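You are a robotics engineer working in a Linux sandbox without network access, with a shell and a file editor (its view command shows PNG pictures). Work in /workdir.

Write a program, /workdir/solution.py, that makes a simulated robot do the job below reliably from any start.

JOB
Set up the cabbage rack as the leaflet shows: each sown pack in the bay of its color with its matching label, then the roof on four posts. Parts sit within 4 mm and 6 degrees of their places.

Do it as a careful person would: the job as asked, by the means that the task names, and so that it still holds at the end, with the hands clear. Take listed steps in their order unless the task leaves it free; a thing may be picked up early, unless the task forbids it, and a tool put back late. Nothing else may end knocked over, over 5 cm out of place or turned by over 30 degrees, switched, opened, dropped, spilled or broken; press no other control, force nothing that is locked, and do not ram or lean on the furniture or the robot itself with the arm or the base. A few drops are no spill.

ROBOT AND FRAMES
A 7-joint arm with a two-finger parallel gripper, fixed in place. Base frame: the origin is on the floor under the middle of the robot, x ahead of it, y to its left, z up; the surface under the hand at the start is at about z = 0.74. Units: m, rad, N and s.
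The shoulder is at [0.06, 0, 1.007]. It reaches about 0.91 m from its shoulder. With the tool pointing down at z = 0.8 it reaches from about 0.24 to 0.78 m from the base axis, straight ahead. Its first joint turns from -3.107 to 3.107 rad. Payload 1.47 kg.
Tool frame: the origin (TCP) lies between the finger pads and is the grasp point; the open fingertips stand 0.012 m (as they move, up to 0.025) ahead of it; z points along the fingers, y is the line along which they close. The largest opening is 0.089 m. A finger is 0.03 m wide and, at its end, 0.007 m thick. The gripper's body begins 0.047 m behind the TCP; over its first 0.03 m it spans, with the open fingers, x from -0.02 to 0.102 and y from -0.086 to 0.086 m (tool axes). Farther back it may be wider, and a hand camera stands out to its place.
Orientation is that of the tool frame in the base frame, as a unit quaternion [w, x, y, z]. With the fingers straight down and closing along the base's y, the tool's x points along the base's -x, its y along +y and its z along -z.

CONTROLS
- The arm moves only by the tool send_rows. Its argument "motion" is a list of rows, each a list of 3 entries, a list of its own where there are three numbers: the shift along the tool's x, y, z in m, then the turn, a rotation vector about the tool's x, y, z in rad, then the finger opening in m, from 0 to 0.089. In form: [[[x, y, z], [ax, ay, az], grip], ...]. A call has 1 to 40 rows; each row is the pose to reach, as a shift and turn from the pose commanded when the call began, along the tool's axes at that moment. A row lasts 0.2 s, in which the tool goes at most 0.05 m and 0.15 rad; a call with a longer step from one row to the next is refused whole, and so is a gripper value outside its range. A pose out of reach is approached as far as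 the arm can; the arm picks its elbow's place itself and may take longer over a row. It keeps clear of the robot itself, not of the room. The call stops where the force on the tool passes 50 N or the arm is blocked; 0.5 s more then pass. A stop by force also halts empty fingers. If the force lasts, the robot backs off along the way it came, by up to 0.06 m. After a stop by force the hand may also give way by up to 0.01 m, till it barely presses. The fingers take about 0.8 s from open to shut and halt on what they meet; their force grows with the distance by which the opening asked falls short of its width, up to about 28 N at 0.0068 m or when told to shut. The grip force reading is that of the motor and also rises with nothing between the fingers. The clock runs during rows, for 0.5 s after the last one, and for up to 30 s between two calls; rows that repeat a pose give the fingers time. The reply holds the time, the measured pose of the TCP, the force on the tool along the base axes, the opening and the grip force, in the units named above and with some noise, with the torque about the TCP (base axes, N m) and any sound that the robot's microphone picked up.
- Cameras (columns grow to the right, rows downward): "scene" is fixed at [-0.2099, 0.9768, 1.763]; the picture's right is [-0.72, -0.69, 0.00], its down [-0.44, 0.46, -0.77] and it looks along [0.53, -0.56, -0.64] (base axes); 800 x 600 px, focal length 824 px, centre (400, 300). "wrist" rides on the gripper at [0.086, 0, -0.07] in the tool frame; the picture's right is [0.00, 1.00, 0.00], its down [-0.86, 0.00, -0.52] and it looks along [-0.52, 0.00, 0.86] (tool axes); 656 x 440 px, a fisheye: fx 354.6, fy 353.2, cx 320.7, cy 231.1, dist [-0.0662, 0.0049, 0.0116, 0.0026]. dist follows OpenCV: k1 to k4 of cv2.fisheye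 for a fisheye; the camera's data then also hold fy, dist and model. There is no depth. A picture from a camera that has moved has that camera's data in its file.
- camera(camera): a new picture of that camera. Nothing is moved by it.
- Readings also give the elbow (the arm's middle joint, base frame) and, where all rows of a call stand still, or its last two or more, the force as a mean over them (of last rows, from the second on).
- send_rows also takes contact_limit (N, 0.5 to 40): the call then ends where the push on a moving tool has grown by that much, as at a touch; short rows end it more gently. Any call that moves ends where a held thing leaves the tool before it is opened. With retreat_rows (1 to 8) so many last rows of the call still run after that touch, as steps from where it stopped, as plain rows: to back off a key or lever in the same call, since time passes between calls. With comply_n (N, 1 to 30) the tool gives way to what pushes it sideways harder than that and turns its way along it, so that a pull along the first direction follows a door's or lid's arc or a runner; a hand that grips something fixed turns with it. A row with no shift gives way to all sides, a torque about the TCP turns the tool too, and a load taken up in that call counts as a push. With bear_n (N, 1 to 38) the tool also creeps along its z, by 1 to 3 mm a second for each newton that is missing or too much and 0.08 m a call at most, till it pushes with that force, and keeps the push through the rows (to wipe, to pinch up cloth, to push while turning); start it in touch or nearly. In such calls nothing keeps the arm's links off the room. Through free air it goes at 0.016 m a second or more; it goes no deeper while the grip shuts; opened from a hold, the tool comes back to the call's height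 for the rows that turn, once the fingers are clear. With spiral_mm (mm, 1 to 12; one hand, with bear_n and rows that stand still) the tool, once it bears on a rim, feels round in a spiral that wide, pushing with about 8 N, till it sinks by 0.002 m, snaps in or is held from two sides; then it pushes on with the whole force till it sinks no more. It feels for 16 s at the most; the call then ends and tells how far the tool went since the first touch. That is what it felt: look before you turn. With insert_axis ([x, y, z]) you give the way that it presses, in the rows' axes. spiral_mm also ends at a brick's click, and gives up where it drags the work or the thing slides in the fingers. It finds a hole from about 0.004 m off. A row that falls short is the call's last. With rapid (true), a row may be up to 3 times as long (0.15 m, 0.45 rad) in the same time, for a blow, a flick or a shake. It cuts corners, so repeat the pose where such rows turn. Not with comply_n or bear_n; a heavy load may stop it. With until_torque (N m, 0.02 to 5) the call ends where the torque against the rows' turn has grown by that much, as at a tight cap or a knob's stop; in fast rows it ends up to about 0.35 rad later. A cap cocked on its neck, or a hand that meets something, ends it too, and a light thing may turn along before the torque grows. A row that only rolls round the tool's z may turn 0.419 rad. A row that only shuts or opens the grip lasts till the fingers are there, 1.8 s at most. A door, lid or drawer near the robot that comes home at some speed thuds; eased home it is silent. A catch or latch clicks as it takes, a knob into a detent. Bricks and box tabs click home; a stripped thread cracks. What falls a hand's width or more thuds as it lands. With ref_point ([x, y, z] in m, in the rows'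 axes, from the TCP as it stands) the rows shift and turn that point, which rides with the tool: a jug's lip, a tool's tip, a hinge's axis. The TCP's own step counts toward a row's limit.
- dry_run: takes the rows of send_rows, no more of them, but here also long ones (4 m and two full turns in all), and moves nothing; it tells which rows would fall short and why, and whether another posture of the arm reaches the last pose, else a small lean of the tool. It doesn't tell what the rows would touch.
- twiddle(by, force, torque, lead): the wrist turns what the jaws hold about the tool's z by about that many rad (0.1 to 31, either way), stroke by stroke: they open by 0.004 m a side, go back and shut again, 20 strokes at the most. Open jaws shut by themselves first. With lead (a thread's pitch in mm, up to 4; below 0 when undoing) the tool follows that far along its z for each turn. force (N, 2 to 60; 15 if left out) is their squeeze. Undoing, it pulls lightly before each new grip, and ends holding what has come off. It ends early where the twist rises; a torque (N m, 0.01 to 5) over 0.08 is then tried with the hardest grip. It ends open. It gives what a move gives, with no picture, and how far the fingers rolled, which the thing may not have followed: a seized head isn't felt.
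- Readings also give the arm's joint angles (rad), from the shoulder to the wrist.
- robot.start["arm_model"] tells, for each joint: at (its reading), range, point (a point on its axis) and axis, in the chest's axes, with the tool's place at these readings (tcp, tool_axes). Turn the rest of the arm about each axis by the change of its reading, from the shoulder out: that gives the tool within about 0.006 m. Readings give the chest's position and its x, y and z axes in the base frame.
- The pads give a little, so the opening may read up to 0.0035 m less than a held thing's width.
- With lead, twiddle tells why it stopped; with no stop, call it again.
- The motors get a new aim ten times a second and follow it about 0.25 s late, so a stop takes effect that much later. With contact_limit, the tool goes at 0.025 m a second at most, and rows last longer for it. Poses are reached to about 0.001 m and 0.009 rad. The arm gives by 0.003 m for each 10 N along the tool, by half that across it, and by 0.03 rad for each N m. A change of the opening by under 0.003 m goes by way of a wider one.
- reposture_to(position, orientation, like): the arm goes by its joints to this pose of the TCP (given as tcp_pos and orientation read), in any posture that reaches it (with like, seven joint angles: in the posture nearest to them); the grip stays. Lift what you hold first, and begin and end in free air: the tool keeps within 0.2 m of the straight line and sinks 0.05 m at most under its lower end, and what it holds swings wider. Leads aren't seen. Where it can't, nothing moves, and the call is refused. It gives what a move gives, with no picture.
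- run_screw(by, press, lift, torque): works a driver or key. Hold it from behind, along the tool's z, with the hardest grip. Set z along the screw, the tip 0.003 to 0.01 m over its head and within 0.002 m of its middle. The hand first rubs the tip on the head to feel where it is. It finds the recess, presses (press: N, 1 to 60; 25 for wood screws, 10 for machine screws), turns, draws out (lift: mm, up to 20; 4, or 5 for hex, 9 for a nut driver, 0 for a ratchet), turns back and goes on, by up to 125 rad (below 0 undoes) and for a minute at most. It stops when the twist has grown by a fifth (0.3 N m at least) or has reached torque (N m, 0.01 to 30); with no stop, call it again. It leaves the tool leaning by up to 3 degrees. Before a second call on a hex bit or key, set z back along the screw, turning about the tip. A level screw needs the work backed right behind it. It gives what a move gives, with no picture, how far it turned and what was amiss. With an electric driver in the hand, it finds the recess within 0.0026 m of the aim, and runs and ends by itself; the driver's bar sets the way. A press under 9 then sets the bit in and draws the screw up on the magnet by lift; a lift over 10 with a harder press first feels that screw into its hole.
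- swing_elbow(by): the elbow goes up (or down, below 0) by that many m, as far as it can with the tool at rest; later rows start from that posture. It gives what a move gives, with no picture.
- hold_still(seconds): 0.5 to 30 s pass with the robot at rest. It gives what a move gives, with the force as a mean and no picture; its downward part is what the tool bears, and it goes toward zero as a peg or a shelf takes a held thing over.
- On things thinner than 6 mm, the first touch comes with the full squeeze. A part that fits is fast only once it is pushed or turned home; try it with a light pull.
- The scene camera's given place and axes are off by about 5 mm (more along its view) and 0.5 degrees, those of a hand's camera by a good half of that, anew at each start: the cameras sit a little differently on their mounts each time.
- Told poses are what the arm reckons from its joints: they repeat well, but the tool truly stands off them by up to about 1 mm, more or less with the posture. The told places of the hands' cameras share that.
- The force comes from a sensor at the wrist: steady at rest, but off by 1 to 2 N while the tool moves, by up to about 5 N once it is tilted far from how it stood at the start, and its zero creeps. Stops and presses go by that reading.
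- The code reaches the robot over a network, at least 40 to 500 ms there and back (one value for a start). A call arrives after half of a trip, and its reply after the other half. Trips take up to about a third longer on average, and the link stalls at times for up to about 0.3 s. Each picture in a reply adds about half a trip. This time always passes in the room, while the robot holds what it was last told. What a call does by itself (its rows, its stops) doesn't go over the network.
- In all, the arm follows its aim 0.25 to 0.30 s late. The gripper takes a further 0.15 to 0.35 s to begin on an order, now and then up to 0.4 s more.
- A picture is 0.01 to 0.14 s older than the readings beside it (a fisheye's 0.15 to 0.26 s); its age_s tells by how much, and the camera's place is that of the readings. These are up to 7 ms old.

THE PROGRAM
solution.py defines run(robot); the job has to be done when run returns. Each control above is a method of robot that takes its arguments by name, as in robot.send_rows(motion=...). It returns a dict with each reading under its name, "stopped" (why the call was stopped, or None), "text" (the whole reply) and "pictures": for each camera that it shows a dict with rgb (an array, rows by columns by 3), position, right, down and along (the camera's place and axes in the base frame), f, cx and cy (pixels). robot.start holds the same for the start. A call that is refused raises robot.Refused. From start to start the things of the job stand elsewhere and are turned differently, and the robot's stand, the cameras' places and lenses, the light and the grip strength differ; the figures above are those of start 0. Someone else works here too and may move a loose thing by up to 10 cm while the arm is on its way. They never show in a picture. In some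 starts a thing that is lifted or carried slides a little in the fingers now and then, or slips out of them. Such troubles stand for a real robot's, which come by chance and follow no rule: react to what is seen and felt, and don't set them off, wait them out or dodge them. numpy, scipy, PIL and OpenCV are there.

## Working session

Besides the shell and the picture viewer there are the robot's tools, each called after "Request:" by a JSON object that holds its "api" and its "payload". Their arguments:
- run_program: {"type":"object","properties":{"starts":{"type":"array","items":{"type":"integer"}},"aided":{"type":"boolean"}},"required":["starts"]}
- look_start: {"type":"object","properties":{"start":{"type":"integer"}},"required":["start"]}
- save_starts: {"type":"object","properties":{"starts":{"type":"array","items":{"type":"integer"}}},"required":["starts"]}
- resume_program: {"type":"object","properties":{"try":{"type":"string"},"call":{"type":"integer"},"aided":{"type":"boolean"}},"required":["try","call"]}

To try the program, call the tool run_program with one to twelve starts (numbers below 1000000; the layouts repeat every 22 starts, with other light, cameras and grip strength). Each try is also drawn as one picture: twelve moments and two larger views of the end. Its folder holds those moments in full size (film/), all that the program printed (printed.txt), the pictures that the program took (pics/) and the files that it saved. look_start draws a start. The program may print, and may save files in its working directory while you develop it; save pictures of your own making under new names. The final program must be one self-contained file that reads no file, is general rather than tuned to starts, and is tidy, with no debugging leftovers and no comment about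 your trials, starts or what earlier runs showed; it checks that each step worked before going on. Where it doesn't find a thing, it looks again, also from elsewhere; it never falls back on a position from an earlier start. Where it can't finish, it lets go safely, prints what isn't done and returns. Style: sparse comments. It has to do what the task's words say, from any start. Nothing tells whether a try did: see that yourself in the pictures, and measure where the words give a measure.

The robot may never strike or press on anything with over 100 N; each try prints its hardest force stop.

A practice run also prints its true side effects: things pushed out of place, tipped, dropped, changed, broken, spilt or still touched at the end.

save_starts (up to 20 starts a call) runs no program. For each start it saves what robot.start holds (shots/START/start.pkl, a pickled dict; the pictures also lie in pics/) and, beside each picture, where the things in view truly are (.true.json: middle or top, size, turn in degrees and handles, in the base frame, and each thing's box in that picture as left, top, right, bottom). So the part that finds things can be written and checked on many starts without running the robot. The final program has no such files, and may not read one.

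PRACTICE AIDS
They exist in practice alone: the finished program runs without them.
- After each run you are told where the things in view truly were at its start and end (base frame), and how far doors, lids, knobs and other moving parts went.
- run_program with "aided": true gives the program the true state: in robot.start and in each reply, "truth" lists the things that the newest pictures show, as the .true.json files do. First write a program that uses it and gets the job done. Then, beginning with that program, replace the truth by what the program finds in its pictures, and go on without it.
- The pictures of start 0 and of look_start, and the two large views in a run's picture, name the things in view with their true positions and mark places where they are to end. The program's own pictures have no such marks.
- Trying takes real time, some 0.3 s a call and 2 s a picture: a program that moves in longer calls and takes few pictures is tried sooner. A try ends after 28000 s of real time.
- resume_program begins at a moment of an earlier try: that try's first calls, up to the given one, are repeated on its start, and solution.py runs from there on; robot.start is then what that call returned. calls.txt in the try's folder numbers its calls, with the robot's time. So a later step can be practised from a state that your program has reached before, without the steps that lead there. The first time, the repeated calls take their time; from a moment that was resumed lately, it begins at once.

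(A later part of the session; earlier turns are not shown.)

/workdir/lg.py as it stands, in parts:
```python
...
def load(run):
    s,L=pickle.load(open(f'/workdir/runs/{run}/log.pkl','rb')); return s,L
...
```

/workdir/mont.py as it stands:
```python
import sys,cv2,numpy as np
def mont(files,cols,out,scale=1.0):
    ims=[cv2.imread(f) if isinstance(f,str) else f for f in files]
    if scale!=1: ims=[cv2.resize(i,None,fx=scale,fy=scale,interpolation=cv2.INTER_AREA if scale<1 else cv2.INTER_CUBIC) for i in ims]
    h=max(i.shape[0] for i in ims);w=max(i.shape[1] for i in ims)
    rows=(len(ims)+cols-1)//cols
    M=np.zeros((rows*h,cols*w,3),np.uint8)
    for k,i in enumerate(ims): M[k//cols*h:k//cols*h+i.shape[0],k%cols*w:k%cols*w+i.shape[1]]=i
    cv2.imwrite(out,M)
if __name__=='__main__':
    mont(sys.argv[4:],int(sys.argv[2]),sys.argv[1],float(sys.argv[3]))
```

```bash
cd /workdir && cat src/p0_parts.py src/p3z_plan.py
```

```text
"""Sets up the cabbage rack: packs into their bays, labels into the packs, four posts, then the roof."""
import collections
import contextlib
import functools
import itertools
import time

import cv2
import numpy as np
from scipy.spatial import cKDTree
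from scipy.spatial.transform import Rotation

# ---------------------------------------------------------------- geometry

TABLE = 0.74
X, Y, UP = np.eye(3)
DEG = np.pi / 180
COLOURS = ('green', 'red', 'yellow', 'blue', 'purple')
PACKS, LABELS = [colour + ' pack' for colour in COLOURS], [colour + ' label' for colour in COLOURS]
POSTS = ['first post', 'second post', 'third post', 'fourth post']
PARTS = PACKS + LABELS + POSTS + ['roof']
STANDING = ['rack', 'roof', 'post block', 'label block'] + PACKS

# Every part has its origin in the middle of its foot; the rack's +y is its back, a pack's +y its slot end.
RACK_SIZE, BAY_PITCH, RACK_FLOOR, BLOCK_FLOOR = (0.35, 0.15, 0.04), 0.058, 0.01, 0.006
HOLES = [(-0.156, 0.052), (0.156, 0.052), (-0.156, -0.052), (0.156, -0.052)]
PACK_SIZE, CELL_PITCH, SLOT_Y, SLOT_FLOOR = (0.042, 0.124, 0.058), 0.041, 0.0432, 0.022
PACK_TAPER = 0.007
LABEL_SIZE, LABEL_BLOCK_SIZE = (0.022, 0.002, 0.1), (0.172, 0.05, 0.036)
LABEL_SEATS = (-0.064, -0.032, 0.0, 0.032, 0.064)
POST_LENGTH, POST_SHAFT, POST_RADIUS, POST_BLOCK_SIZE = 0.206, 0.185, 0.008, (0.19, 0.07, 0.04)
POST_SIZE = (2 * POST_RADIUS, 2 * POST_RADIUS, POST_LENGTH)
POST_SEATS = (-0.072, -0.024, 0.024, 0.072)
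ROOF_SIZE, BAR_SIZE = (0.35, 0.138, 0.012), (0.02, 0.138, 0.034)
LEAFLET_WIDTH, LEAFLET_SLOPE = 0.42, np.array([0.0, 0.148, 0.265])
SIZES = {'rack': RACK_SIZE, 'roof': ROOF_SIZE, 'post block': POST_BLOCK_SIZE, 'label block': LABEL_BLOCK_SIZE,
         'pack': PACK_SIZE, 'label': LABEL_SIZE, 'post': POST_SIZE}


def kind(name):
    return name if name in SIZES else name.split()[-1]


def colour_of(name):
    return name.split()[0]


def timely(items, seconds):
    """The items, for as long as so much thinking time lasts."""
    end = time.process_time() + seconds
    return itertools.takewhile(lambda _: time.process_time() < end, items)


def wrap(angle):
    return (angle + np.pi) % (2 * np.pi) - np.pi


def unit(v):
    return v / np.linalg.norm(v, axis=-1, keepdims=True)


def heading_vector(angle):
    return np.array([np.cos(angle), np.sin(angle), 0.0])


def heading_of(v):
    return np.arctan2(v[1], v[0])


def turn(vector):
    return cv2.Rodrigues(np.array(vector, float))[0]


def turn_vector(R):
    return Rotation.from_matrix(R).as_rotvec()


def turn_between(a, b):
    axis = np.cross(a, b)
    sine = np.linalg.norm(axis)
    return turn(axis / sine * np.arctan2(sine, a @ b)) if sine > 1e-9 else np.eye(3) if a @ b > 0 else turn(np.pi * X)


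class Pose:
    def __init__(self, p, R=np.eye(3)):
        self.p, self.R = np.array(p, float), R

    @staticmethod
    def standing(x, y, yaw, z=TABLE):
        return Pose([x, y, z], turn(yaw * UP))

    def __call__(self, points):
        return np.asarray(points) @ self.R.T + self.p

    def __matmul__(self, other):
        return Pose(self(other.p), self.R @ other.R)

    def local(self, points):
        return (np.asarray(points) - self.p) @ self.R

    def inverse(self):
        return Pose(-self.p @ self.R, self.R.T)

    def shifted(self, by):
        return Pose(self.p + by, self.R)

    def distance(self, other):
        return np.linalg.norm(self.p - other.p)

    def angle(self, other):
        return np.arccos(np.clip((np.trace(self.R.T @ other.R) - 1) / 2, -1, 1))

    @property
    def yaw(self):
        return heading_of(self.R[:, 0])

    @property
    def tilt(self):
        return np.arccos(np.clip(self.R[2, 2], -1, 1))


def lattice(xs, ys, zs):
    return np.array(list(itertools.product(*map(np.atleast_1d, (xs, ys, zs)))), float)


def span(lo, hi, step):
    return np.linspace(lo, hi, max(2, int(np.ceil((hi - lo) / step)) + 1))


def outline(hx, hy, z, step):
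    return np.vstack([lattice(span(-hx, hx, step), (-hy, hy), z), lattice((-hx, hx), span(-hy, hy, step), z)])


def corners_of(size):
    """The low and the high corner of a box that stands on its origin."""
    return np.array([(-size[0] / 2, -size[1] / 2, 0), (size[0] / 2, size[1] / 2, size[2])])


def box_points(size, step):
    """Points on the sides and the top of a box."""
    hx, hy, h = size[0] / 2, size[1] / 2, size[2]
    return np.vstack([outline(hx, hy, span(0, h, step), step), lattice(span(-hx, hx, step), span(-hy, hy, step), h)])


def circle(r, z, count):
    return np.array([r * heading_vector(a) + z * UP for a in np.arange(count) * 2 * np.pi / count])


def shape_of(what):
    """Points on the outside of a thing, to keep clear of."""
    if what == 'leaflet':
        return np.vstack([lattice(span(-0.215, 0.215, 0.01), *(k * LEAFLET_SLOPE[1:])) for k in span(0, 1, 0.03)])
    if what == 'post':
        return np.vstack([circle(POST_RADIUS if z <= POST_SHAFT else 0.005, z, 8) for z in span(0, POST_LENGTH, 0.005)])
    size = SIZES[what]
    points = box_points(size, 0.005 if what in ('pack', 'label') else 0.008)
    if what == 'pack':
        points = np.vstack([points, points[points[:, 2] == size[2]] * (1, 1, 0)])
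        points[:, :2] *= 1 - 2 * PACK_TAPER * (1 - points[:, 2:] / size[2]) / size[:2]
    return np.vstack([points, box_points(BAR_SIZE, 0.008)]) if what == 'roof' else points


SHAPES = {what: shape_of(what) for what in [*SIZES, 'leaflet']}

# The ways that a part can lie, as its upward direction; the later a group, the more regrasps it takes.
SLOPE = PACK_TAPER / PACK_SIZE[2] * UP
RESTS = {'pack': [[UP], [unit(Y + SLOPE), unit(SLOPE - Y)], [unit(X + SLOPE), unit(SLOPE - X), -UP]],
         'label': [[Y, -Y], [X, -X]], 'post': [list(circle(1, 0, 24))], 'roof': [[UP]]}
HIGHEST_REST = {'pack': 0.065, 'label': 0.002, 'post': 0.008, 'roof': 0.03}


def centre_of(name):
    return SIZES[kind(name)][2] / 2 * UP


def on_bench(name, pose):
    return pose.shifted((TABLE - pose(SHAPES[kind(name)])[:, 2].min()) * UP)


def laid(name, pose, up):
    """A pose turned the least way that brings the part's direction `up` upward."""
    R = turn_between(pose.R @ up, UP) @ pose.R
    return Pose(pose(centre_of(name)) - R @ centre_of(name), R)


def fingertip(gap):
    return np.interp(gap, [0.03, 0.05, 0.07, 0.089], [0.025, 0.023, 0.019, 0.012])


@functools.lru_cache
def hand_boxes(gap):
    """The gripper as boxes (low and high corner) in the tool frame; the first eight are the fingers."""
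    g, t = gap / 2, fingertip(gap)
    boxes = []
    for wide, inner, outer, back, front in ((0.016, g, g + 0.007, t - 0.017, t), (0.016, g, g + 0.0115, t - 0.037, t - 0.017),
                                            (0.018, g, g + 0.018, t - 0.052, t - 0.037),
                                            (0.018, g, min(0.086, g + 0.046), -0.055, t - 0.052)):
        boxes += [[(-wide, inner, back), (wide, outer, front)], [(-wide, -outer, back), (wide, -inner, front)]]
    knuckle = min(0.086, g + 0.058)
    boxes += [[(-0.021, -knuckle, -0.08), (0.021, knuckle, -0.047)], [(0.065, -0.025, -0.11), (0.105, 0.025, -0.047)],
              [(0.0, -0.02, -0.16), (0.09, 0.02, -0.09)], [(-0.04, -0.06, -0.17), (0.04, 0.06, -0.08)],
              [(-0.05, -0.05, -0.3), (0.05, 0.05, -0.17)]]
    return np.array(boxes)


def box_corners(box):
    return lattice(*box.T)



# ---------------------------------------------------------------- grasps

# A grip: the lines along which the fingers may close, the width there, the opening asked for, and places for the pads.
Grip = collections.namedtuple('Grip', 'axes width squeeze points')
GRIPS = {'pack': [Grip((X, -X), 0.042, 0.0, lattice(0, (0, -0.02, 0.02, -0.034, 0.034, -0.046, 0.046), 0.045)),
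                  Grip((UP, -UP), 0.058, 0.0, lattice(0, (-0.0205, 0.0205, -0.046, 0.046), 0.029))],
         'label': [Grip((Y, -Y), 0.002, 0.0, lattice(0, 0, (0.062, 0.075, 0.088, 0.04, 0.02))),
                   Grip((X, -X), 0.022, 0.016, lattice(0, 0, (0.08, 0.088, 0.07, 0.055, 0.04, 0.025)))],
         'post': [Grip(circle(1, 0, 24), 0.016, 0.0, lattice(0, 0, (0.152, 0.166, 0.135, 0.115, 0.09, 0.06, 0.177, 0.035, 0.012)))],
         'roof': [Grip((X, -X), 0.02, 0.0, lattice(0, (0, -0.03, 0.03), 0.0265))]}

# A socket: its depth, how near to its floor counts as in, the turns that fit, how far before it the part waits,
# and the forces that stop the part at the rim and further down.
Socket = collections.namedtuple('Socket', 'depth home turns before rim touch')
SOCKETS = {'pack': Socket(0.03, 0.022, (0,), 0.0, 4, 5), 'label': Socket(0.036, 0.028, (0, 180), 0.043, 4, 3),
           'post': Socket(0.03, 0.022, range(0, 360, 15), 0.022, 12, 8), 'roof': Socket(0.021, 0.005, (0, 180), 0.0, 4, 6)}
Grasp = collections.namedtuple('Grasp', 'name hand grip width touch askew')
LET_GO = collections.defaultdict(float, label=0.015, post=0.006)
HOVER, LIFT, PAD, OVER_FLOOR = 0.026, 0.046, 0.012, 0.005


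def backed(hand, by):
    return hand.shifted(-by * hand.R[:, 2])


def lean_of(R):
    return np.arctan2(R[2, 0], -R[2, 2])


def held_blind(name, inhand):
    """Whether the hand's camera sees only a bare wall of a held pack, which tells nothing of its pose."""
    return name in PACKS and inhand.local(CAMERA_AT)[2] < PACK_SIZE[2] + 0.015


def grasps(name, pose, up, seating):
    """Grasps on a part, best first, that leave the hand above it when its direction `up` is turned upward."""
    what, options = kind(name), []
    surface, righting = pose(SHAPES[what]), turn_between(pose.R @ up, UP)
    liked = 16 * DEG if what == 'post' else 0
    for grip in GRIPS[what]:
        places = [((y / 0.012) ** 2 or 1.5 * k, pose((x, y, z))) for k, (x, y, z) in enumerate(grip.points)]
        slants = range(-42, 43, 6) if what == 'pack' and not seating else (0,)
        for axis in (pose.R @ axis for axis in grip.axes if abs(axis @ up) < 0.6 and abs(pose.R[2] @ axis) < 0.75):
            level = [unit(axis * (1, 1, 0))] if what == 'label' and not seating and abs(axis[2]) > 0.1 else []
            for y, lean, slant in itertools.product([axis] + level, range(-68, 69, 4), slants):
                down = unit(y * y[2] - UP)
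                R = np.array([np.cross(y, down), y, down]).T @ turn(lean * DEG * Y) @ turn(slant * DEG * X)
                later, askew = righting @ R, round(np.arccos(min(1, R[:, 1] @ axis)) / DEG)
                if max(R[2, 2], later[2, 2]) < -0.37:
                    twist = abs(wrap(heading_of(R[:, 0]) - azimuth(pose.p)))
                    cost = 0.15 * np.hypot(lean_of(R) - liked, lean_of(later) - liked) + 0.04 * twist + 0.3 * abs(y[2])
                    cost += 0.5 * max(0, -lean_of(later)) * (what == 'label' and pose.tilt > 1)
                    options += [(cost / DEG + askew + worse, R, grip, point, askew) for worse, point in places]
    for _, R, grip, point, askew in sorted(options, key=lambda option: option[0]):
        tip, width = fingertip(grip.width), grip.width
        hand = Pose(point - (tip - PAD) * R[:, 2], R)
        if spare_reach(hand) < -0.01:
            continue
        points = hand.local(surface)
        if askew:
            between = points[(abs(points[:, 0]) < 0.016) & (points[:, 2] < tip), 1]
            hand, width = hand.shifted((between.max() + between.min()) / 2 * R[:, 1]), np.ptp(between)
            grip = grip._replace(squeeze=grip.squeeze * width / grip.width)
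        floor = surface[np.hypot(*(surface - point)[:, :2].T) < 0.03, 2].min()
        if seating and what == 'pack' and pose.tilt < 20 * DEG:
            floor += SOCKETS[what].depth - 0.002
        floor += 0.0095 * (what == 'roof')
        rise = floor + OVER_FLOOR - hand(lattice((-0.016, 0.016), 0, tip))[:, 2].min()
        # Fingertips that stand flat on the bench ride up over a label; their corners catch it.
        if width < OPEN - 0.008 and (what != 'label' or rise < 0.006 or abs(lean_of(R)) > 10 * DEG):
            yield Grasp(name, hand.shifted(max(rise, 0) * UP), grip, width, rise > 0 and name in LABELS + POSTS, askew > 0)


def access(hand, width, obstacles, surface=NOTHING):
    """The room that there is to come to a grasp or to leave it, and the opening for that."""
    best = (-1.0, OPEN)
    for play in (0.024, 0.017, 0.011, 0.0055) if clearance(hand, width, obstacles) > 0.0015 else ():
        opening = min(OPEN, width + play)
        if play / 2 > best[0] and clearance(hand, opening, surface) > 0.001:
            rooms = [clearance(backed(hand, by), opening, obstacles) for by in (0, 0.02, 0.045, 0.075)]
            best = max(best, (min((opening - width) / 2, *rooms), opening))
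    return best


def standoff(hand, surface):
    """How far back the hand is well clear of a part."""
    return next((by for by in np.arange(0.04, 0.11, 0.01) if clearance(backed(hand, by), 0.0, surface) > 0.018), 0.11)


def resting(name, inhand, up, point, heading):
    """The pose in which a held part rests on the bench at a point, with the hand turned to a heading."""
    R = turn_between(up, UP)
    R = turn((heading - tool_angles(R @ inhand.R.T)[0]) * UP) @ R
    return on_bench(name, Pose(point - R @ centre_of(name), R))


def nearest_rests(ups, upward):
    return sorted((up for up in ups if up @ upward > -0.3), key=lambda up: -up @ upward)[:2]


class Planner(Bench):
    """Chooses how to take a part and where to bring it: stage 0 is its seat, the others are the groups of RESTS."""

    def __init__(self, robot):
        super().__init__(robot)
        self.failed = []

    def seat(self, name):
        """What carries a part in the end, and the part's pose there."""
        if name in LABELS:
            carrier, where = colour_of(name) + ' pack', [0, SLOT_Y, SLOT_FLOOR]
        elif name in PACKS:
            carrier, where = 'rack', [(self.bays[name] - 2) * BAY_PITCH, 0, RACK_FLOOR]
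        elif name in POSTS:
            holes = self.holes()
            carrier, where = 'rack', [*HOLES[holes[name] if name in holes else min({0, 1, 2, 3} - set(holes.values()))], RACK_FLOOR]
        else:
            carrier, where = 'rack', [0, 0, RACK_FLOOR + POST_SHAFT]
        return carrier, self.at[carrier] @ Pose(where)

    def way_in(self, name, inhand, width, obstacles, like):
        """The seat, turned to suit a hand that now has the pose `like`, if the hand can bring the part there."""
        if held_blind(name, inhand):
            return None
        socket, seat = SOCKETS[kind(name)], self.seat(name)[1]
        now = wrist_twist(like)

        def effort(turned):
            twist = wrist_twist(turned @ inhand.inverse())
            return abs(twist) + 0.5 * abs(twist - now) + (name in LABELS) * turned.angle(seat)

        for seat in sorted((Pose(seat.p, seat.R @ turn(angle * DEG * UP)) for angle in socket.turns), key=effort)[:11]:
            hand = seat @ inhand.inverse()
            over = hand.shifted((socket.depth + HOVER) * UP)
            twist = np.pi if hand.R[:, 2] @ heading_vector(azimuth(hand.p)) > 0.55 else 2.3
            if (comfortable(hand, twist) and comfortable(over, twist) and clearance(over, width, obstacles) > 0.008
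                    and access(hand, width, obstacles)[0] > 0):
                return seat

    def can_take(self, grasp, pose, obstacles, room):
        """The opening for a grasp, if the hand can get there and lift the part."""
        hand = grasp.hand
        if (comfortable(hand) and comfortable(hand.shifted(LIFT * UP)) and comfortable(backed(hand, 0.07))
                and not any(hand.distance(other) < 0.012 and hand.angle(other) < 10 * DEG for other in self.failed)):
            left, opening = access(hand, grasp.width, obstacles, pose(SHAPES[kind(grasp.name)]))
            if left > room and clearance(hand.shifted(LIFT / 2 * UP), grasp.width, obstacles) > 0.001:
                return opening

    def plan(self, name, pose, stage, room, seconds=2.5):
        """The best grasp from which a part at that pose can be brought to a stage."""
        obstacles = self.obstacles(name)
        for up in nearest_rests(RESTS[kind(name)][stage - 1], pose.R[2]) if stage else [UP]:
            for grasp in timely(grasps(name, pose, up, stage == 0), seconds):
                inhand = grasp.hand.inverse() @ pose
                if not comfortable(grasp.hand, bend=WELL_BENT if room > 0.003 else -1.0) or clearance(grasp.hand, grasp.width, NOTHING) < room:
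                    continue
                if stage:
                    hand = resting(name, inhand, up, SHOULDER + 0.55 * X, np.pi / 3) @ inhand.inverse()
                    if not comfortable(hand) or clearance(hand, grasp.width, NOTHING) < 0.004 - LET_GO[kind(name)]:
                        continue
                if self.can_take(grasp, pose, obstacles, room) and (stage or self.way_in(name, inhand, grasp.width, obstacles, grasp.hand)):
                    return grasp

    def choose(self, names):
        """The grasp on one of the parts that brings it farthest."""
        for stage, room, name in itertools.product(range(4), (0.004, 0.002), names):
            grasp = stage <= len(RESTS[kind(name)]) and self.plan(name, self.at[name], stage, room)
            if grasp:
                note('   plan', name, stage, room, self.at[name].local(grasp.hand.p) * 1000, tool_angles(grasp.hand.R) / DEG, grasp.width, grasp.touch)  # DEV
                return grasp

    def free_place(self):
        """Where to set the held part down, in a way that lets the next grasp bring it farther if there is one."""
        name, inhand, _ = self.held
        obstacles, here, shape = self.obstacles(), self.load.p, SHAPES[kind(name)][::7]
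        around = cKDTree(obstacles[:, :2])
        points = [SHOULDER + r * heading_vector(side * DEG) for r in (0.4, 0.46, 0.52, 0.58, 0.64) for side in range(-80, 81, 5)]
        options = [(point, twist) for point in points if self.on_ground([point]) and around.query(point[:2])[0] > 0.035
                   for twist in range(-165, 166, 15)]
        options.sort(key=lambda option: np.hypot(*(option[0] - here)[:2]) + 0.001 * abs(option[1]))
        for stage, ups in enumerate(RESTS[kind(name)] + [[self.load.R[2]]], 1):
            for up, (room, foresee) in itertools.product(nearest_rests(ups, -inhand.R[2])[:1], ((0.03, True), (0.012, True), (0.012, False))):
                misses = collections.Counter()
                for point, twist in timely(options, 12):
                    if misses[twist] > 1:
                        continue
                    place = resting(name, inhand, up, point, azimuth(point) + twist * DEG)
                    short = max(0, -0.002 - clearance(place @ inhand.inverse(), self.arm.gap, NOTHING))
                    hand = (place @ inhand.inverse()).shifted((0.004 + short) * UP)
                    if short > LET_GO[kind(name)]:
                        break
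                    ways = hand, hand.shifted(HOVER * UP), backed(hand, 0.06)
                    if (all(comfortable(at, bend=WELL_BENT if room > 0.02 else -1.0) for at in ways)
                            and around.query(place(shape)[:, :2])[0].min() > room and self.on_ground(place(shape[::5]))
                            and access(hand, self.arm.gap, obstacles)[0] > 0.002):
                        if not foresee or any(self.plan(name, place, earlier, 0.004, 0.6) for earlier in range(min(stage, len(RESTS[kind(name)])))):
                            note('   free place', stage, room, foresee, twist, place.p)  # DEV
                            return place
                        misses[twist] += 1
        raise Setback('no free place for the ' + name)

    def apart(self, name, other):
        return box_distance(self.at[other], corners_of(SIZES[kind(other)])[None], self.at[name](SHAPES[kind(name)]))

    def ways_out(self, name):
        """Shifts that would bring a part into the open, best first, each with how far under its top to push it."""
        pose, obstacles = self.at[name], self.obstacles(name)
        surface = pose(SHAPES[kind(name)])
        walls = cKDTree(obstacles[obstacles[:, 2] > surface[:, 2].min() + 0.005, :2])

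        def freedom(by):
            return np.minimum(walls.query((surface[::5] + by)[:, :2])[0], 0.04).mean()

        def depth(by):
            return min(box_distance(self.at[other], corners_of(SIZES[kind(other)])[None], surface + by) for other in STANDING
                       if other != name and other in self.at)

        def merit(by):
            hemmed = min(0, *(freedom(share * by) - min(freedom(0), 0.03) for share in (0.25, 0.5, 0.75)))
            jammed = min(0, *(depth(share * by) - min(depth(0), 0) + 0.003 for share in (0.25, 0.5, 1)))
            remote = max(0, abs(radius(pose(centre_of(name)) + by) - 0.52) - 0.12)
            return freedom(by) + 5 * hemmed + 20 * jammed - 0.3 * remote - 0.08 * np.linalg.norm(by)

        far = self.apart(name, 'roof') > 0.01
        shifts = sorted([*circle(0.045, 0, 12), *circle(0.11, 0, 12 * far)], key=lambda by: -merit(by))[:4]
        ways = list(itertools.product(shifts, (0.03, 0.011, 0)))
        if name in POSTS:
            # A post rolls out from under a finger.
            ways.sort(key=lambda way: not way[1])
        if name in PACKS and 25 * DEG < pose.tilt < 70 * DEG and abs(pose.R[2, 0]) > abs(pose.R[2, 1]):
            # A pack that is wedged in a bay comes out over the wall that it leans on.
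            ways.insert(0, (0.028 * unit(pose.R[:, 2] * (1, 1, 0)), 0))
        return ways

    def plan_nudge(self, name):
        """The hand's pose with shut fingers behind a part or else on top of it, whether it is on top, and the shift."""
        pose, obstacles = self.at[name], self.obstacles(name)
        surface = pose(SHAPES[kind(name)])
        lengthwise = (surface - pose(centre_of(name))) @ pose.R[:, np.argmax(SIZES[kind(name)])]
        alongs = (0, 0.04, -0.04, 0.07, -0.07, 0.092, -0.092) if name in POSTS else (0, 0.02, -0.02, 0.04, -0.04)
        outward = surface @ heading_vector(azimuth(pose.p))
        sections = [surface[abs(lengthwise - along) < 0.005] for along in alongs] + [surface[outward < outward.min() + by] for by in (0.03, 0.015)]
        for (by, depth), section in itertools.product(self.ways_out(name), sections):
            top = section[:, 2].max()
            point = np.r_[section[section[:, 2] > top - 0.004, :2].mean(axis=0), top - depth]
            if depth and point[2] < section[:, 2].min() + 0.004:
                continue
            for lean, roll, twist in itertools.product((0, 20, 40, 56), (0, 15, -15), (0, 30, -30, 60, -60, 90, -90)):
                R = tool(azimuth(point) + twist * DEG, lean * DEG, roll * DEG)
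                hands = (Pose(point - R @ (-0.014 * np.sign(lean), 0, fingertip(0)) - back * unit(by), R) for back in span(0, 0.1, 0.006))
                hands = filter(comfortable, hands)
                hand = next((hand for hand in hands if not depth or min(
                    clearance(hand.shifted(up * UP), 0.0, surface) for up in (0.001, 0.015)) > 0.004), None)
                if hand and not any(hand.distance(other) < 0.012 for other in self.failed):
                    way = (hand.shifted(shift + 0.006 * (not depth) * UP) for shift in (0 * by, by / 2, by, 0.04 * UP))
                    if all(comfortable(at) and clearance(at, 0.0, obstacles) > 0.003 for at in way):
                        return hand, not depth, by
        raise Setback('the %s cannot be got at' % name)
```

```bash
cd /workdir && cat src/dev.py && grep -n -E "straighten|squeezed|seated green label|STEP" runs/047_start190/notes.txt | tail -40; grep -n -E "straighten|squeezed|seated green label" runs/047_start194/notes.txt | tail -30
```

```text
import pickle, traceback, time
_LOG, _TRUTH, _NOTES, _T = [], [], [], [0]
def _fmt(v):
    if isinstance(v, np.ndarray): return '[' + ' '.join(('%.3f' if np.abs(v).max(initial=0) < 1.2 and len(v) == 3 and abs(v[2]) > .7 and False else '%.3g') % x for x in np.round(v, 4).ravel()) + ']'
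    if isinstance(v, (float, np.floating)): return '%.3g' % v
    if isinstance(v, list) and v and isinstance(v[0], float): return _fmt(np.array(v))
    return str(v)[:220]
def note(*a):
    _NOTES.append('%d %.0fs ' % (len(_LOG) + _N0[0], _T[0]) + ' '.join(_fmt(v) for v in a))
def off_truth(name, pose):
    full, h = {'rack': ('rack base', .02), 'roof': ('rack roof', .017), 'post': ('roof post', .103), 'post block': ('post block', .02), 'label block': ('label block', .018),
               'pack': (colour_of(name) + ' cell pack', .029), 'label': (colour_of(name) + ' stake label', .05)}[kind(name)]
    c = pose([0, 0, h]); T = [t for t in _TRUTH if t['name'] == full]
    if not T: return ''
    t = min(T, key=lambda t: np.linalg.norm(c - t['centre']))
    return 'T[%.1f %.1f %.1f y%.1f t%d]' % (*((c - t['centre']) * 1000), wrap(2 * (pose.yaw - t['yaw'] * DEG)) / 2 / DEG, t['tilt']) + ('' if abs(pose.tilt / DEG - t['tilt']) < 1.5 else '!tilt%.0f' % (pose.tilt / DEG))
_STATES, _RESUME = [], None
def _src(v):
    if isinstance(v, Pose): return 'Pose(%s, %s)' % (_src(v.p), _src(v.R))
    if isinstance(v, np.ndarray): return 'np.array(%r, "%s")' % (v.tolist(), v.dtype)
    if hasattr(v, '_fields'): return type(v).__name__ + '(' + ', '.join(map(_src, v)) + ')'
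    if isinstance(v, dict): return '{' + ', '.join(_src(k) + ': ' + _src(x) for k, x in v.items()) + '}'
    if isinstance(v, (list, tuple, set)): return type(v).__name__ + '([' + ', '.join(map(_src, v)) + '])'
    return repr(v.item() if isinstance(v, np.generic) else v)
def checkpoint(job, *what):
    note('STEP', *what)
    _STATES.append('%d %s' % (len(_LOG) + _N0[0], _src([{k: v for k, v in o.__dict__.items() if k not in ('robot', 'arm')} for o in (job, job.arm)])))
def restore(job):
    if _RESUME: job.__dict__.update(_RESUME[0]); job.arm.__dict__.update(_RESUME[1])
_N0 = [0]
_LEAN = []
def lean_it(job, name):
    if name in POSTS and _LEAN: job.straightened.clear()if len(job.done) == 13 else 0
    if name in LABELS and _LEAN and name not in _LEAN:
        _LEAN.append(name); note('LEAN IT', name); job.arm.move(job.hand_for(job.load @ LEANS[(len(_LEAN) + int(job.at['rack'].p[0] * 1000)) % 2]))
        if name[0] in 'rb': job.straightened[name] = 3
_DROPS = {}
_ARMED = []
def sabotage(job):
    # _DROPS: {kind or name: [rows after the lift begins, or None], ...}, one entry for each first lift
    name = job.held.name; plan = _DROPS.get(kind(name), []); _ARMED.clear()
    if name not in _DROPS.setdefault('seen', []) and plan:
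        _DROPS['seen'].append(name); k = plan.pop(0)
        if k is not None: _ARMED[:] = [k, job.arm.gap + .012]
def _plan_drops(robot):
    if not _SABOTAGE: return
    rng = np.random.default_rng(int(robot.start['pictures']['wrist']['rgb'].astype(int).sum()) + _SEED if 'wrist' in robot.start.get('pictures', {}) else _SEED)
    for what, (of, count) in _SABOTAGE.items():
        plan = [None] * of
        for k in rng.choice(of, int(count + rng.random()), replace=False): plan[k] = int(rng.integers(*_ROWS))
        _DROPS[what] = plan
    note('DROPS', _DROPS)
_SABOTAGE, _SEED, _ROWS = {}, 0, (5, 26)
class _Spy:
    def __init__(s, robot): s._r = robot; s.start = robot.start; s.Refused = robot.Refused
    def __getattr__(s, name):
        f = getattr(s._r, name)
        def call(**kw):
            if time.time() - _LIMIT[2] > _LIMIT[0] or len(_LOG) > _LIMIT[1]: _late()
            if _ARMED and name == 'send_rows':
                rows = kw['motion']; k = _ARMED[0]; _ARMED[0] -= len(rows)
                if 'contact_limit' in kw: _ARMED.clear()
                elif k < len(rows):
                    wide = _ARMED[1]; _ARMED.clear(); note('SABOTAGE row', k, 'of', len(rows))
                    call(motion=rows[:max(k - 1, 0)] + [[r[0], r[1], wide] for r in rows[max(k - 1, 0):k + 3]])
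                    r = call(motion=3 * [[[0, 0, 0], [0, 0, 0], rows[0][2]]]); return {**r, 'stopped': 'sabotage'}
            r = f(**kw); c = dict(r); _T[0] = r.get('t', _T[0])
            if r.get('truth'): _TRUTH[:] = r['truth'] if isinstance(r['truth'], list) else r['truth']['things']
            c['pictures'] = {k: {**p, 'rgb': cv2.imencode('.png', p['rgb'])[1]} for k, p in r.get('pictures', {}).items()}
            _LOG.append((name, kw, c))
            if any('sound' in k or 'heard' in k for k in r): note('   SOUND', [v for k, v in r.items() if 'sound' in k or 'heard' in k])
            return r
        return call
_run = run
class _Late(BaseException): pass
_LIMIT = [2300, 900]; PATIENCE = 30
def _late(*a): raise _Late('out of time')
def run(robot):
    t0 = time.process_time(); _LIMIT.append(time.time())
    try:
        import signal; signal.signal(signal.SIGALRM, _late); signal.alarm(_LIMIT[0] + 60)
    except Exception as e: note('no alarm', e)
    try:
        _plan_drops(robot); _run(_Spy(robot))
    except (Exception, _Late) as e:
        _LIMIT[:2] = 1e9, 1e9
        note('CRASH', repr(e), [(f.name, f.lineno) for f in traceback.extract_tb(e.__traceback__)][3:]); print('CRASH', repr(e)); open('crash.txt', 'w').write(traceback.format_exc())
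        _Spy(robot).camera(camera='wrist'); _Spy(robot).camera(camera='scene')
    finally:
        try: signal.alarm(0)
        except Exception: pass
        import resource; note('rss', resource.getrusage(0).ru_maxrss // 1024, 'real', time.time() - _LIMIT[2])
        note('cpu', time.process_time() - t0)
        pickle.dump((robot.start, _LOG), open('log.pkl', 'wb')); open('states.txt', 'w').write('\n'.join(_STATES)); open('notes.txt', 'w').write('\n'.join(_NOTES) + '\n')
155:242 473s    seated green label 0.689 [-4.26 -0.281 2.08] 6.66 True T[0.2 -1.1 1.9 y0.1 t7]
156:242 473s STEP straighten green label
157:242 473s    straighten green label 0.00807 0.057 [-0 0.0076 93] [-11.8 -0 0.86]
158:248 483s    seated green label 0.694 [-4.06 -0.404 1.33] 6.98 True T[0.0 -1.2 1.2 y-0.2 t7]
159:248 483s STEP straighten green label
160:248 483s    straighten green label 0.00807 0.057 [-0 0.0076 93] [-11.8 -0 0.86]
161:253 491s    seated green label 0.657 [-3.82 -0.419 1.79] 7.16 True T[-0.0 -1.5 1.6 y0.2 t7]
162:253 491s STEP straighten green label
163:253 491s    straighten green label 0.00807 0.057 [-0 0.0076 93] [-11.8 -0 0.86]
164:258 499s    seated green label 0.676 [-4.19 -0.528 1.77] 7.09 True T[-0.0 -1.1 1.6 y0.2 t7]
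165:258 499s STEP pick ['yellow label']
169:265 516s STEP carry
177:277 538s STEP straighten yellow label
178:277 538s    straighten yellow label 0.0055 0.051 [0 0.0945 93] [-11.1 -0 -0.0061]
179:281 547s    squeezed 0.022 [0 -0.1 0.3]
181:285 552s STEP prepare post
183:287 556s STEP pick ['fourth post', 'third post', 'second post', 'first post']
187:294 570s STEP carry
193:307 596s STEP pick ['third post', 'second post', 'first post']
197:314 612s STEP carry
203:327 635s STEP pick ['second post', 'first post']
207:334 650s STEP carry
213:346 674s STEP pick ['first post']
217:353 689s STEP carry
223:365 710s STEP straighten blue label
224:365 710s    straighten blue label 0.0055 0.051 [-0 0.0009 93] [-11.3 -0 1.05]
225:369 719s    squeezed 0.022 [0.7 0.2 1]
227:373 725s STEP straighten green label
228:375 728s    seated green label 0.667 [-3.3 0.102 -0.583] 7.76 True T[0.0 -0.9 -0.7 y0.9 t7]
229:375 728s STEP straighten green label
230:377 729s    seated green label 0.676 [-3.56 0.0152 -0.883] 7.51 True T[0.0 -0.6 -1.0 y1.2 t7]
231:377 729s STEP straighten green label
232:379 731s    seated green label 0.676 [-3.54 -0.0056 -0.881] 7.5 True T[-0.0 -0.6 -1.0 y1.1 t7]
233:379 731s STEP straighten red label
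234:379 731s    straighten red label 0.00463 0.051 [-0 -0.0809 93] [-11.2 -0 1.54]
235:382 738s    squeezed 0.022 [0.6 -0.2 1]
237:386 744s STEP prepare roof
245:390 750s    seated green label 0.708 [-4.24 -0.211 0.655] 7.13 True T[0.4 -0.8 0.5 y-0.0 t7]
255:390 750s STEP pick ['roof']
260:398 763s STEP carry
104:172 345s STEP straighten purple label
105:172 345s    straighten purple label 0.00624 0.057 [-0 0.076 93] [13 -0 0.649]
106:176 354s    squeezed 0.022 [0 -0.5 0.6]
120:199 403s    seated green label 0.692 [3.45 -1.01 0.203] 7.36 True T[-1.6 -0.2 -0.2 y-0.0 t7]
121:199 403s STEP straighten green label
123:201 409s    straighten green label 0.00715 0.057 [0 -0.0452 93] [13.4 0 0.795]
124:207 420s    seated green label 0.657 [3.4 -1.38 -0.0946] 7.41 True T[-1.9 -0.3 -0.5 y0.0 t7]
125:207 420s STEP straighten green label
126:207 420s    straighten green label 0.00715 0.057 [0 -0.0452 93] [13.4 0 0.795]
127:212 428s    seated green label 0.685 [3.58 -1.12 0.0259] 7.43 True T[-1.6 -0.4 -0.3 y-0.1 t7]
128:212 428s STEP straighten green label
129:212 428s    straighten green label 0.00715 0.057 [0 -0.0452 93] [13.4 0 0.795]
130:217 437s    seated green label 0.685 [3.52 -1.42 -0.127] 7.53 True T[-1.9 -0.4 -0.5 y0.5 t7]
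143:237 478s STEP straighten yellow label
144:237 478s    straighten yellow label 0.00619 0.057 [0 0.0551 93] [13.2 -0 -0.0114]
145:241 488s    squeezed 0.022 [0.3 -0.2 2.7]
191:329 666s STEP straighten blue label
192:329 666s    straighten blue label 0.00462 0.051 [0 0.0031 93] [13.1 0 0.532]
193:333 676s    squeezed 0.022 [0.2 0 0.1]
195:337 682s STEP straighten green label
196:339 684s    seated green label 0.648 [3.18 -0.768 -1.07] 8.46 True T[-1.1 0.3 -1.4 y-0.2 t7]
197:339 684s STEP straighten green label
198:341 686s    seated green label 0.667 [3.22 -0.975 -0.934] 8.2 True T[-1.3 0.2 -1.3 y-0.4 t7]
199:341 686s STEP straighten green label
200:343 688s    seated green label 0.648 [3.2 -0.96 -0.984] 8.14 True T[-1.3 0.2 -1.3 y-0.5 t7]
201:343 688s STEP straighten red label
202:343 688s    straighten red label 0.00508 0.057 [0 -0.0058 93] [14.3 0 1.36]
203:347 698s    squeezed 0.022 [0.3 -0.1 0.1]
213:355 710s    seated green label 0.843 [-0.0692 -0.582 0.824] 0.494 True T[-1.2 0.4 0.5 y1.0 t0]
```

```bash
cd /workdir && sed -n 240,250p runs/047_start190/calls.txt | cut -c1-260; cat lg.py; python - <<'P'
import pickle,numpy as np
np.set_printoptions(precision=4,suppress=True)
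for run,rng in (('047_start190',range(241,250)),('047_start194',range(200,208))):
    s,L=pickle.load(open('runs/%s/log.pkl'%run,'rb'))
    for i in rng:
        n,kw,r=L[i]
        print(run,i+1,n,{k:(len(v) if k=='motion' else v) for k,v in kw.items()},r.get('stopped'),np.array(r.get('tcp_pos',[])),r.get('ft_force'),r.get('torque'),r.get('finger_gap'),list(r['pictures']))
P
```

```text
240 469.3 s send_rows
241 473.2 s send_rows
242 473.3 s camera
243 475.4 s send_rows
244 477.1 s send_rows
245 479.8 s send_rows
246 481.7 s send_rows
247 483.2 s send_rows
248 483.4 s camera
249 485.1 s send_rows
250 487.7 s send_rows
import pickle,cv2,numpy as np,sys
from mont import mont
def load(run):
    s,L=pickle.load(open(f'/workdir/runs/{run}/log.pkl','rb')); return s,L
def pic(L,n,cam='wrist'):
    p=L[n-1][2]['pictures'][cam]; return {**p,'rgb':cv2.imdecode(p['rgb'],1)}
def truth(L,n):
    T={}
    for c in L[:n]:
        t=c[2].get('truth')
        if t:
            t=t if isinstance(t,list) else t['things']
            for name in {x['name'] for x in t}: T[name]=[x for x in t if x['name']==name]
    return T
if __name__=='__main__':
    s,L=load(sys.argv[1]); n0=int(open(f'/workdir/runs/{sys.argv[1]}/states.txt').read(10).split()[0])
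    ns=[int(a)-n0 for a in sys.argv[2:] if a[0]!='x']; sc=[float(a[1:]) for a in sys.argv[2:] if a[0]=='x']
    fs=[]
    for i,n in enumerate(ns):
        p=L[n-1][2]['pictures']; k=list(p)[0]; cv2.imwrite(f'/workdir/tmp/_{i}.png',pic(L,n,k)['rgb'][...,::-1]); fs.append(f'/workdir/tmp/_{i}.png')
    import subprocess; subprocess.run(['python3','/workdir/mont.py','/workdir/tmp/a.png',str(2 if len(fs)<5 and not sc else 3),str(sc[0] if sc else 1.0 if len(fs)<5 else .66),*fs])
047_start190 242 camera {'camera': 'wrist'} None [] None None None ['wrist']
047_start190 243 send_rows {'motion': 3} None [0.7106 0.2418 0.9557] [0.1, -0.1, 0.3] [-0.01, 0.03, 0.0] 0.0568 []
047_start190 244 send_rows {'motion': 4} None [0.6817 0.246  0.925 ] [0.0, 0.0, 0.7] [-0.02, 0.0, 0.01] 0.0568 []
047_start190 245 send_rows {'motion': 13, 'contact_limit': 3} stopped in row 10: the force on the tool changed by as much as was asked; the commanded pose now lies on the row's line, as far along as the tool got [0.6826 0.2463 0.8859] [0.2, 0.2, 1.3] [-0.07, 0.04, 0.01] 0.0568 []
047_start190 246 send_rows {'motion': 6} None [0.6815 0.2472 0.9248] [0.3, 0.2, 0.5] [-0.05, 0.06, 0.0] 0.0568 []
047_start190 247 send_rows {'motion': 4} None [0.7103 0.242  0.9557] [0.1, 0.3, 0.4] [-0.07, 0.01, 0.0] 0.0568 []
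047_start190 248 camera {'camera': 'wrist'} None [] None None None ['wrist']
047_start190 249 send_rows {'motion': 4} None [0.6818 0.2468 0.9245] [0.1, 0.1, 0.5] [-0.03, 0.03, 0.01] 0.0568 []
047_start190 250 send_rows {'motion': 12, 'contact_limit': 3} stopped in row 10: the force on the tool changed by as much as was asked; the commanded pose now lies on the row's line, as far along as the tool got [0.6822 0.247  0.8855] [-0.2, 0.1, 1.0] [-0.05, -0.02, 0.0] 0.0568 []
047_start194 201 reposture_to {'position': [0.502940840092426, 0.23990101482827375, 1.151400459348742], 'orientation': [np.float64(-0.005138251994725273), np.float64(0.9691388069413956), np.float64(0.24563860021428877), np.float64(0.02013080553310585)], 'like': [0.4964887198498545, 0.1, 0.0, 1.4, 0.0, 1.6, 0.0]} None [0.5029 0.2399 1.1511] [0.1, -0.3, 0.4] [0.05, 0.02, -0.03] 0.0259 []
047_start194 202 send_rows {'motion': 3} None [0.5028 0.2398 1.1511] [0.4, -0.1, 0.4] [0.03, 0.06, -0.03] 0.0569 []
047_start194 203 send_rows {'motion': 10} None [0.6243 0.3143 0.9244] [0.2, 0.2, 0.7] [-0.03, 0.04, -0.03] 0.0569 []
047_start194 204 send_rows {'motion': 12, 'contact_limit': 3} stopped in row 10: the force on the tool changed by as much as was asked; the commanded pose now lies on the row's line, as far along as the tool got [0.6241 0.3146 0.8846] [0.0, 0.2, 1.5] [-0.03, 0.0, -0.03] 0.0569 []
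047_start194 205 send_rows {'motion': 6} None [0.6239 0.3143 0.9242] [-0.1, -0.1, 0.2] [0.02, -0.01, -0.04] 0.0569 []
047_start194 206 send_rows {'motion': 4} None [0.6526 0.3218 0.9557] [0.1, -0.3, 0.3] [0.05, 0.03, -0.03] 0.0569 []
047_start194 207 camera {'camera': 'wrist'} None [] None None None ['wrist']
047_start194 208 send_rows {'motion': 4} None [0.6238 0.3144 0.9246] [0.6, -0.5, 0.5] [0.08, 0.09, -0.03] 0.0569 []
```

```bash
cd /workdir && cat src/p2_arm.py | sed -n 90,225p
```

```text
    boxes = hand_boxes(gap)
    middle, half = boxes.mean(axis=1), (boxes[:, 1] - boxes[:, 0]) / 2
    elbow, end, _ = forearm(pose)
    least = min((pose(middle)[:, 2] - half @ np.abs(pose.R[2])).min() - TABLE, end[2] - FOREARM_RADIUS - TABLE)
    high = obstacles[obstacles[:, 2] > min(end[2], elbow[2]) - FOREARM_RADIUS - 0.03]
    return min(least, box_distance(pose, boxes[:8], obstacles), box_distance(pose, boxes[8:], obstacles), line_distance(high, elbow, end) - FOREARM_RADIUS)


def load_clearance(name, pose, obstacles, sag=0.0):
    """The same for a carried part, with some room under it in case that it slides."""
    box = corners_of(SIZES[kind(name)]) - np.outer((sag * max(pose.R[2, 2], 0), 0), UP)
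    return min(box_distance(pose, box[None], obstacles), pose(box_corners(box))[:, 2].min() - TABLE)


def hidden_by_arm(pose, point, eye):
    """How far the arm, with the hand at a pose, comes into the line of sight from an eye to a point."""
    sight = np.linspace(point, eye, 50)
    joints = [SHOULDER, *forearm(pose)[:2], wrist_of(pose), pose([0, 0, -0.1])]
    return max(width - line_distance(sight, a, b) for a, b, width in zip(joints, joints[1:], (0.16, 0.16, 0.09, 0.07)))


def polar_of(pose):
    return np.r_[radius(pose.p), pose.p[2], azimuth(pose.p), tool_angles(pose.R)]


def from_polar(out, height, side, *angles):
    return Pose([*(SHOULDER + out * heading_vector(side))[:2], height], tool(*angles))


def arc(start, end, step, swing):
    """Poses in even steps between two that are given by radius, height, azimuth and the tool's angles."""
    change = end - start
    length = np.linalg.norm([*change[:2], change[2] * max(start[0], end[0])])
    count = int(np.ceil(max(length / step, np.abs(change[3:]).sum() / swing, 1e-6)))
    return [from_polar(*polar) for polar in np.linspace(start, end, count + 1)[1:]]


class Arm:
    def __init__(self, robot):
        self.robot, self.grip = robot, OPEN
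        self.read(robot.start)

    def read(self, reply, aim=None):
        w, x, y, z = reply['orientation']
        self.pose = Pose(reply['tcp_pos'], Rotation.from_quat([x, y, z, w]).as_matrix())
        self.gap, self.joints = reply['finger_gap'], np.array(reply['joint angles'])
        self.force = np.array(reply['ft_force'])
        # Rows count from the commanded pose, which is not told; it is followed here and drawn toward the readings.
        if aim is None or aim.distance(self.pose) > 0.003 or aim.angle(self.pose) > 0.025:
            self.aim = self.pose
        else:
            self.aim = Pose(aim.p + 0.3 * (self.pose.p - aim.p), aim.R @ turn(0.3 * turn_vector(aim.R.T @ self.pose.R)))

    def follow(self, poses, **options):
        """Runs through the poses, one a row; tells whether it got to the end without a stop."""
        for first in range(0, len(poses), 40):
            part = poses[first:first + 40]
            steps = [self.aim.inverse() @ pose for pose in part]
            rows = [[step.p.tolist(), turn_vector(step.R).tolist(), float(self.grip)] for step in steps]
            reply = self.robot.send_rows(motion=rows, **options)
            self.read(reply, None if reply['stopped'] else part[-1])
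            if reply['stopped'] or self.pose.distance(part[-1]) > 0.006 or self.pose.angle(part[-1]) > 0.04:
                'contact_limit' in options and 'as much as was asked' in str(reply['stopped']) or note('   STOP', reply['stopped'], self.pose.p, part[-1].p, self.force, self.gap, self.joints)  # DEV
                return False
        return True

    def route(self, goals, step=0.035, swing=0.12):
        """Rows through the goals, in arcs about the shoulder, with the hand turning the way that the last joint allows."""
        poses, here = [], self.aim
        twist = -self.joints[6] + wrap(wrist_twist(here) + self.joints[6])
        for goal in goals:
            before, after = polar_of(here), polar_of(goal)
            change = np.r_[after[:2] - before[:2], wrap(after[2:] - before[2:])]
            twist += change[3] - wrap(azimuth(wrist_of(goal)) - azimuth(wrist_of(here)))
            if abs(twist) > np.pi + 0.3 or (abs(twist) > np.pi and abs(change[3]) > 0.6):
                change[3] += wrap(twist) - twist
                twist = wrap(twist)
            leg = arc(before, before + change, step, swing)
            if abs(change[3]) > 0.6 and not all(comfortable(pose, np.inf, WELL_BENT) for pose in leg):
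                # A leaning hand that swings round may flip the wrist over or leave the reach, so it turns upright.
                upright = [(before + change * (way, way, way, turned, 0, 0)) * (1, 1, 1, 1, 0, 0) for way, turned in ((0.2, 0), (0.8, 1))]
                stops = [before, *(np.r_[radius(within_reach(from_polar(*stop)).p), stop[1:]] for stop in upright), before + change]
                leg = [pose for start, end in zip(stops, stops[1:]) for pose in arc(start, end, step, swing)]
            poses += leg
            here = goal
        return poses

    def move(self, *goals, step=0.035):
        poses = self.route(goals, step)
        if not self.follow(poses + 2 * poses[-1:]):
            raise Setback('the arm was stopped on its way')

    def shift(self, by, step=0.02):
        self.move(self.aim.shifted(by), step=step)

    def feel(self, by, limit, step=0.005):
        """Shifts slowly and stops at a touch; tells whether it touched."""
        return not self.follow(self.route([self.aim.shifted(by)], step), contact_limit=limit)

        if opening != self.grip:
            self.grip = opening
            self.follow(3 * [self.aim])

    def settle(self):
        self.read(self.robot.hold_still(seconds=0.5), self.aim)

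    @property
    def wound_up(self):
        return abs(self.joints[2]) > 0.8 or abs(self.joints[4]) > 1.5 or self.joints[5] < -0.2

    def pose_at(self, joints):
        model = self.robot.start['arm_model']
        pose = Pose(model['tcp'], np.transpose(model['tool_axes']))
        for change, point, axis in list(zip(joints - model['at'], np.array(model['point']), np.array(model['axis'])))[::-1]:
            pose = Pose(point, turn(change * axis)) @ pose.shifted(-point)
        return pose.shifted(SHOULDER[2] * UP)

    def reposture(self, joints):
        pose = self.pose_at(joints)
        x, y, z, w = Rotation.from_matrix(pose.R).as_quat()
        self.read(self.robot.reposture_to(position=pose.p.tolist(), orientation=[w, x, y, z], like=joints.tolist()))
        note('   reposture', self.joints)  # DEV

    def unwind(self):
        """Raises the arm from the shoulder if it is low; then brings the elbow up and the wrist straight, in hops if need be."""
        if self.pose.p[2] < 1.05:
            self.reposture(self.joints - (1.1 - self.pose.p[2]) / radius(self.pose.p) * np.eye(7)[1])
        for hops in (3 if self.joints[5] < 0 else 1, 2, 5, 8):
            with contextlib.suppress(self.robot.Refused):
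                for joints in np.linspace(self.joints, [azimuth(self.pose.p), 0.1, 0.0, 1.4, 0.0, 1.6, 0.0], hops + 1)[1:]:
                    self.reposture(joints)
                return
            note('   refused', hops)  # DEV
```

```bash
cd /workdir && grep -n -E "LEAN IT|seated (red|green) label" runs/047_start190/notes.txt | head -20;  grep -n -E "LEAN IT|seated (red|green) label" runs/047_start194/notes.txt | head -20; python lg.py 047_start190 242 248
```

```text
115:177 342s LEAN IT red label
116:182 352s    seated red label 0.682 [-1.99 -0.338 0.144] 6.57 True T[-0.1 -0.5 -0.0 y0.5 t6]
127:196 380s LEAN IT blue label
140:215 418s LEAN IT purple label
154:237 464s LEAN IT green label
155:242 473s    seated green label 0.689 [-4.26 -0.281 2.08] 6.66 True T[0.2 -1.1 1.9 y0.1 t7]
158:248 483s    seated green label 0.694 [-4.06 -0.404 1.33] 6.98 True T[0.0 -1.2 1.2 y-0.2 t7]
161:253 491s    seated green label 0.657 [-3.82 -0.419 1.79] 7.16 True T[-0.0 -1.5 1.6 y0.2 t7]
164:258 499s    seated green label 0.676 [-4.19 -0.528 1.77] 7.09 True T[-0.0 -1.1 1.6 y0.2 t7]
175:272 531s LEAN IT yellow label
228:375 728s    seated green label 0.667 [-3.3 0.102 -0.583] 7.76 True T[0.0 -0.9 -0.7 y0.9 t7]
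230:377 729s    seated green label 0.676 [-3.56 0.0152 -0.883] 7.51 True T[0.0 -0.6 -1.0 y1.2 t7]
232:379 731s    seated green label 0.676 [-3.54 -0.0056 -0.881] 7.5 True T[-0.0 -0.6 -1.0 y1.1 t7]
236:386 744s    seated red label 0.611 [1.65 -1.26 0.406] 0.168 True T[-0.1 -0.6 0.1 y0.6 t2]!tilt0
245:390 750s    seated green label 0.708 [-4.24 -0.211 0.655] 7.13 True T[0.4 -0.8 0.5 y-0.0 t7]
246:390 750s    seated red label 0.806 [0.507 -0.373 -0.35] 0.861 True T[1.3 -0.5 -0.6 y0.7 t2]
78:129 253s LEAN IT red label
79:134 263s    seated red label 0.752 [-0.358 -1.14 0.812] 6.23 True T[-0.9 0.3 0.4 y0.4 t7]
90:148 293s LEAN IT blue label
102:167 335s LEAN IT purple label
119:194 393s LEAN IT green label
120:199 403s    seated green label 0.692 [3.45 -1.01 0.203] 7.36 True T[-1.6 -0.2 -0.2 y-0.0 t7]
124:207 420s    seated green label 0.657 [3.4 -1.38 -0.0946] 7.41 True T[-1.9 -0.3 -0.5 y0.0 t7]
127:212 428s    seated green label 0.685 [3.58 -1.12 0.0259] 7.43 True T[-1.6 -0.4 -0.3 y-0.1 t7]
130:217 437s    seated green label 0.685 [3.52 -1.42 -0.127] 7.53 True T[-1.9 -0.4 -0.5 y0.5 t7]
141:232 471s LEAN IT yellow label
196:339 684s    seated green label 0.648 [3.18 -0.768 -1.07] 8.46 True T[-1.1 0.3 -1.4 y-0.2 t7]
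198:341 686s    seated green label 0.667 [3.22 -0.975 -0.934] 8.2 True T[-1.3 0.2 -1.3 y-0.4 t7]
200:343 688s    seated green label 0.648 [3.2 -0.96 -0.984] 8.14 True T[-1.3 0.2 -1.3 y-0.5 t7]
204:351 704s    seated red label 0.685 [1.05 0.0708 -0.0794] 1.24 True T[-1.1 -0.1 -0.5 y0.2 t2]
213:355 710s    seated green label 0.843 [-0.0692 -0.582 0.824] 0.494 True T[-1.2 0.4 0.5 y1.0 t0]
214:355 710s    seated red label 0.938 [0.97 0.669 0.86] 1.08 True T[-1.0 0.1 0.4 y0.4 t2]
```

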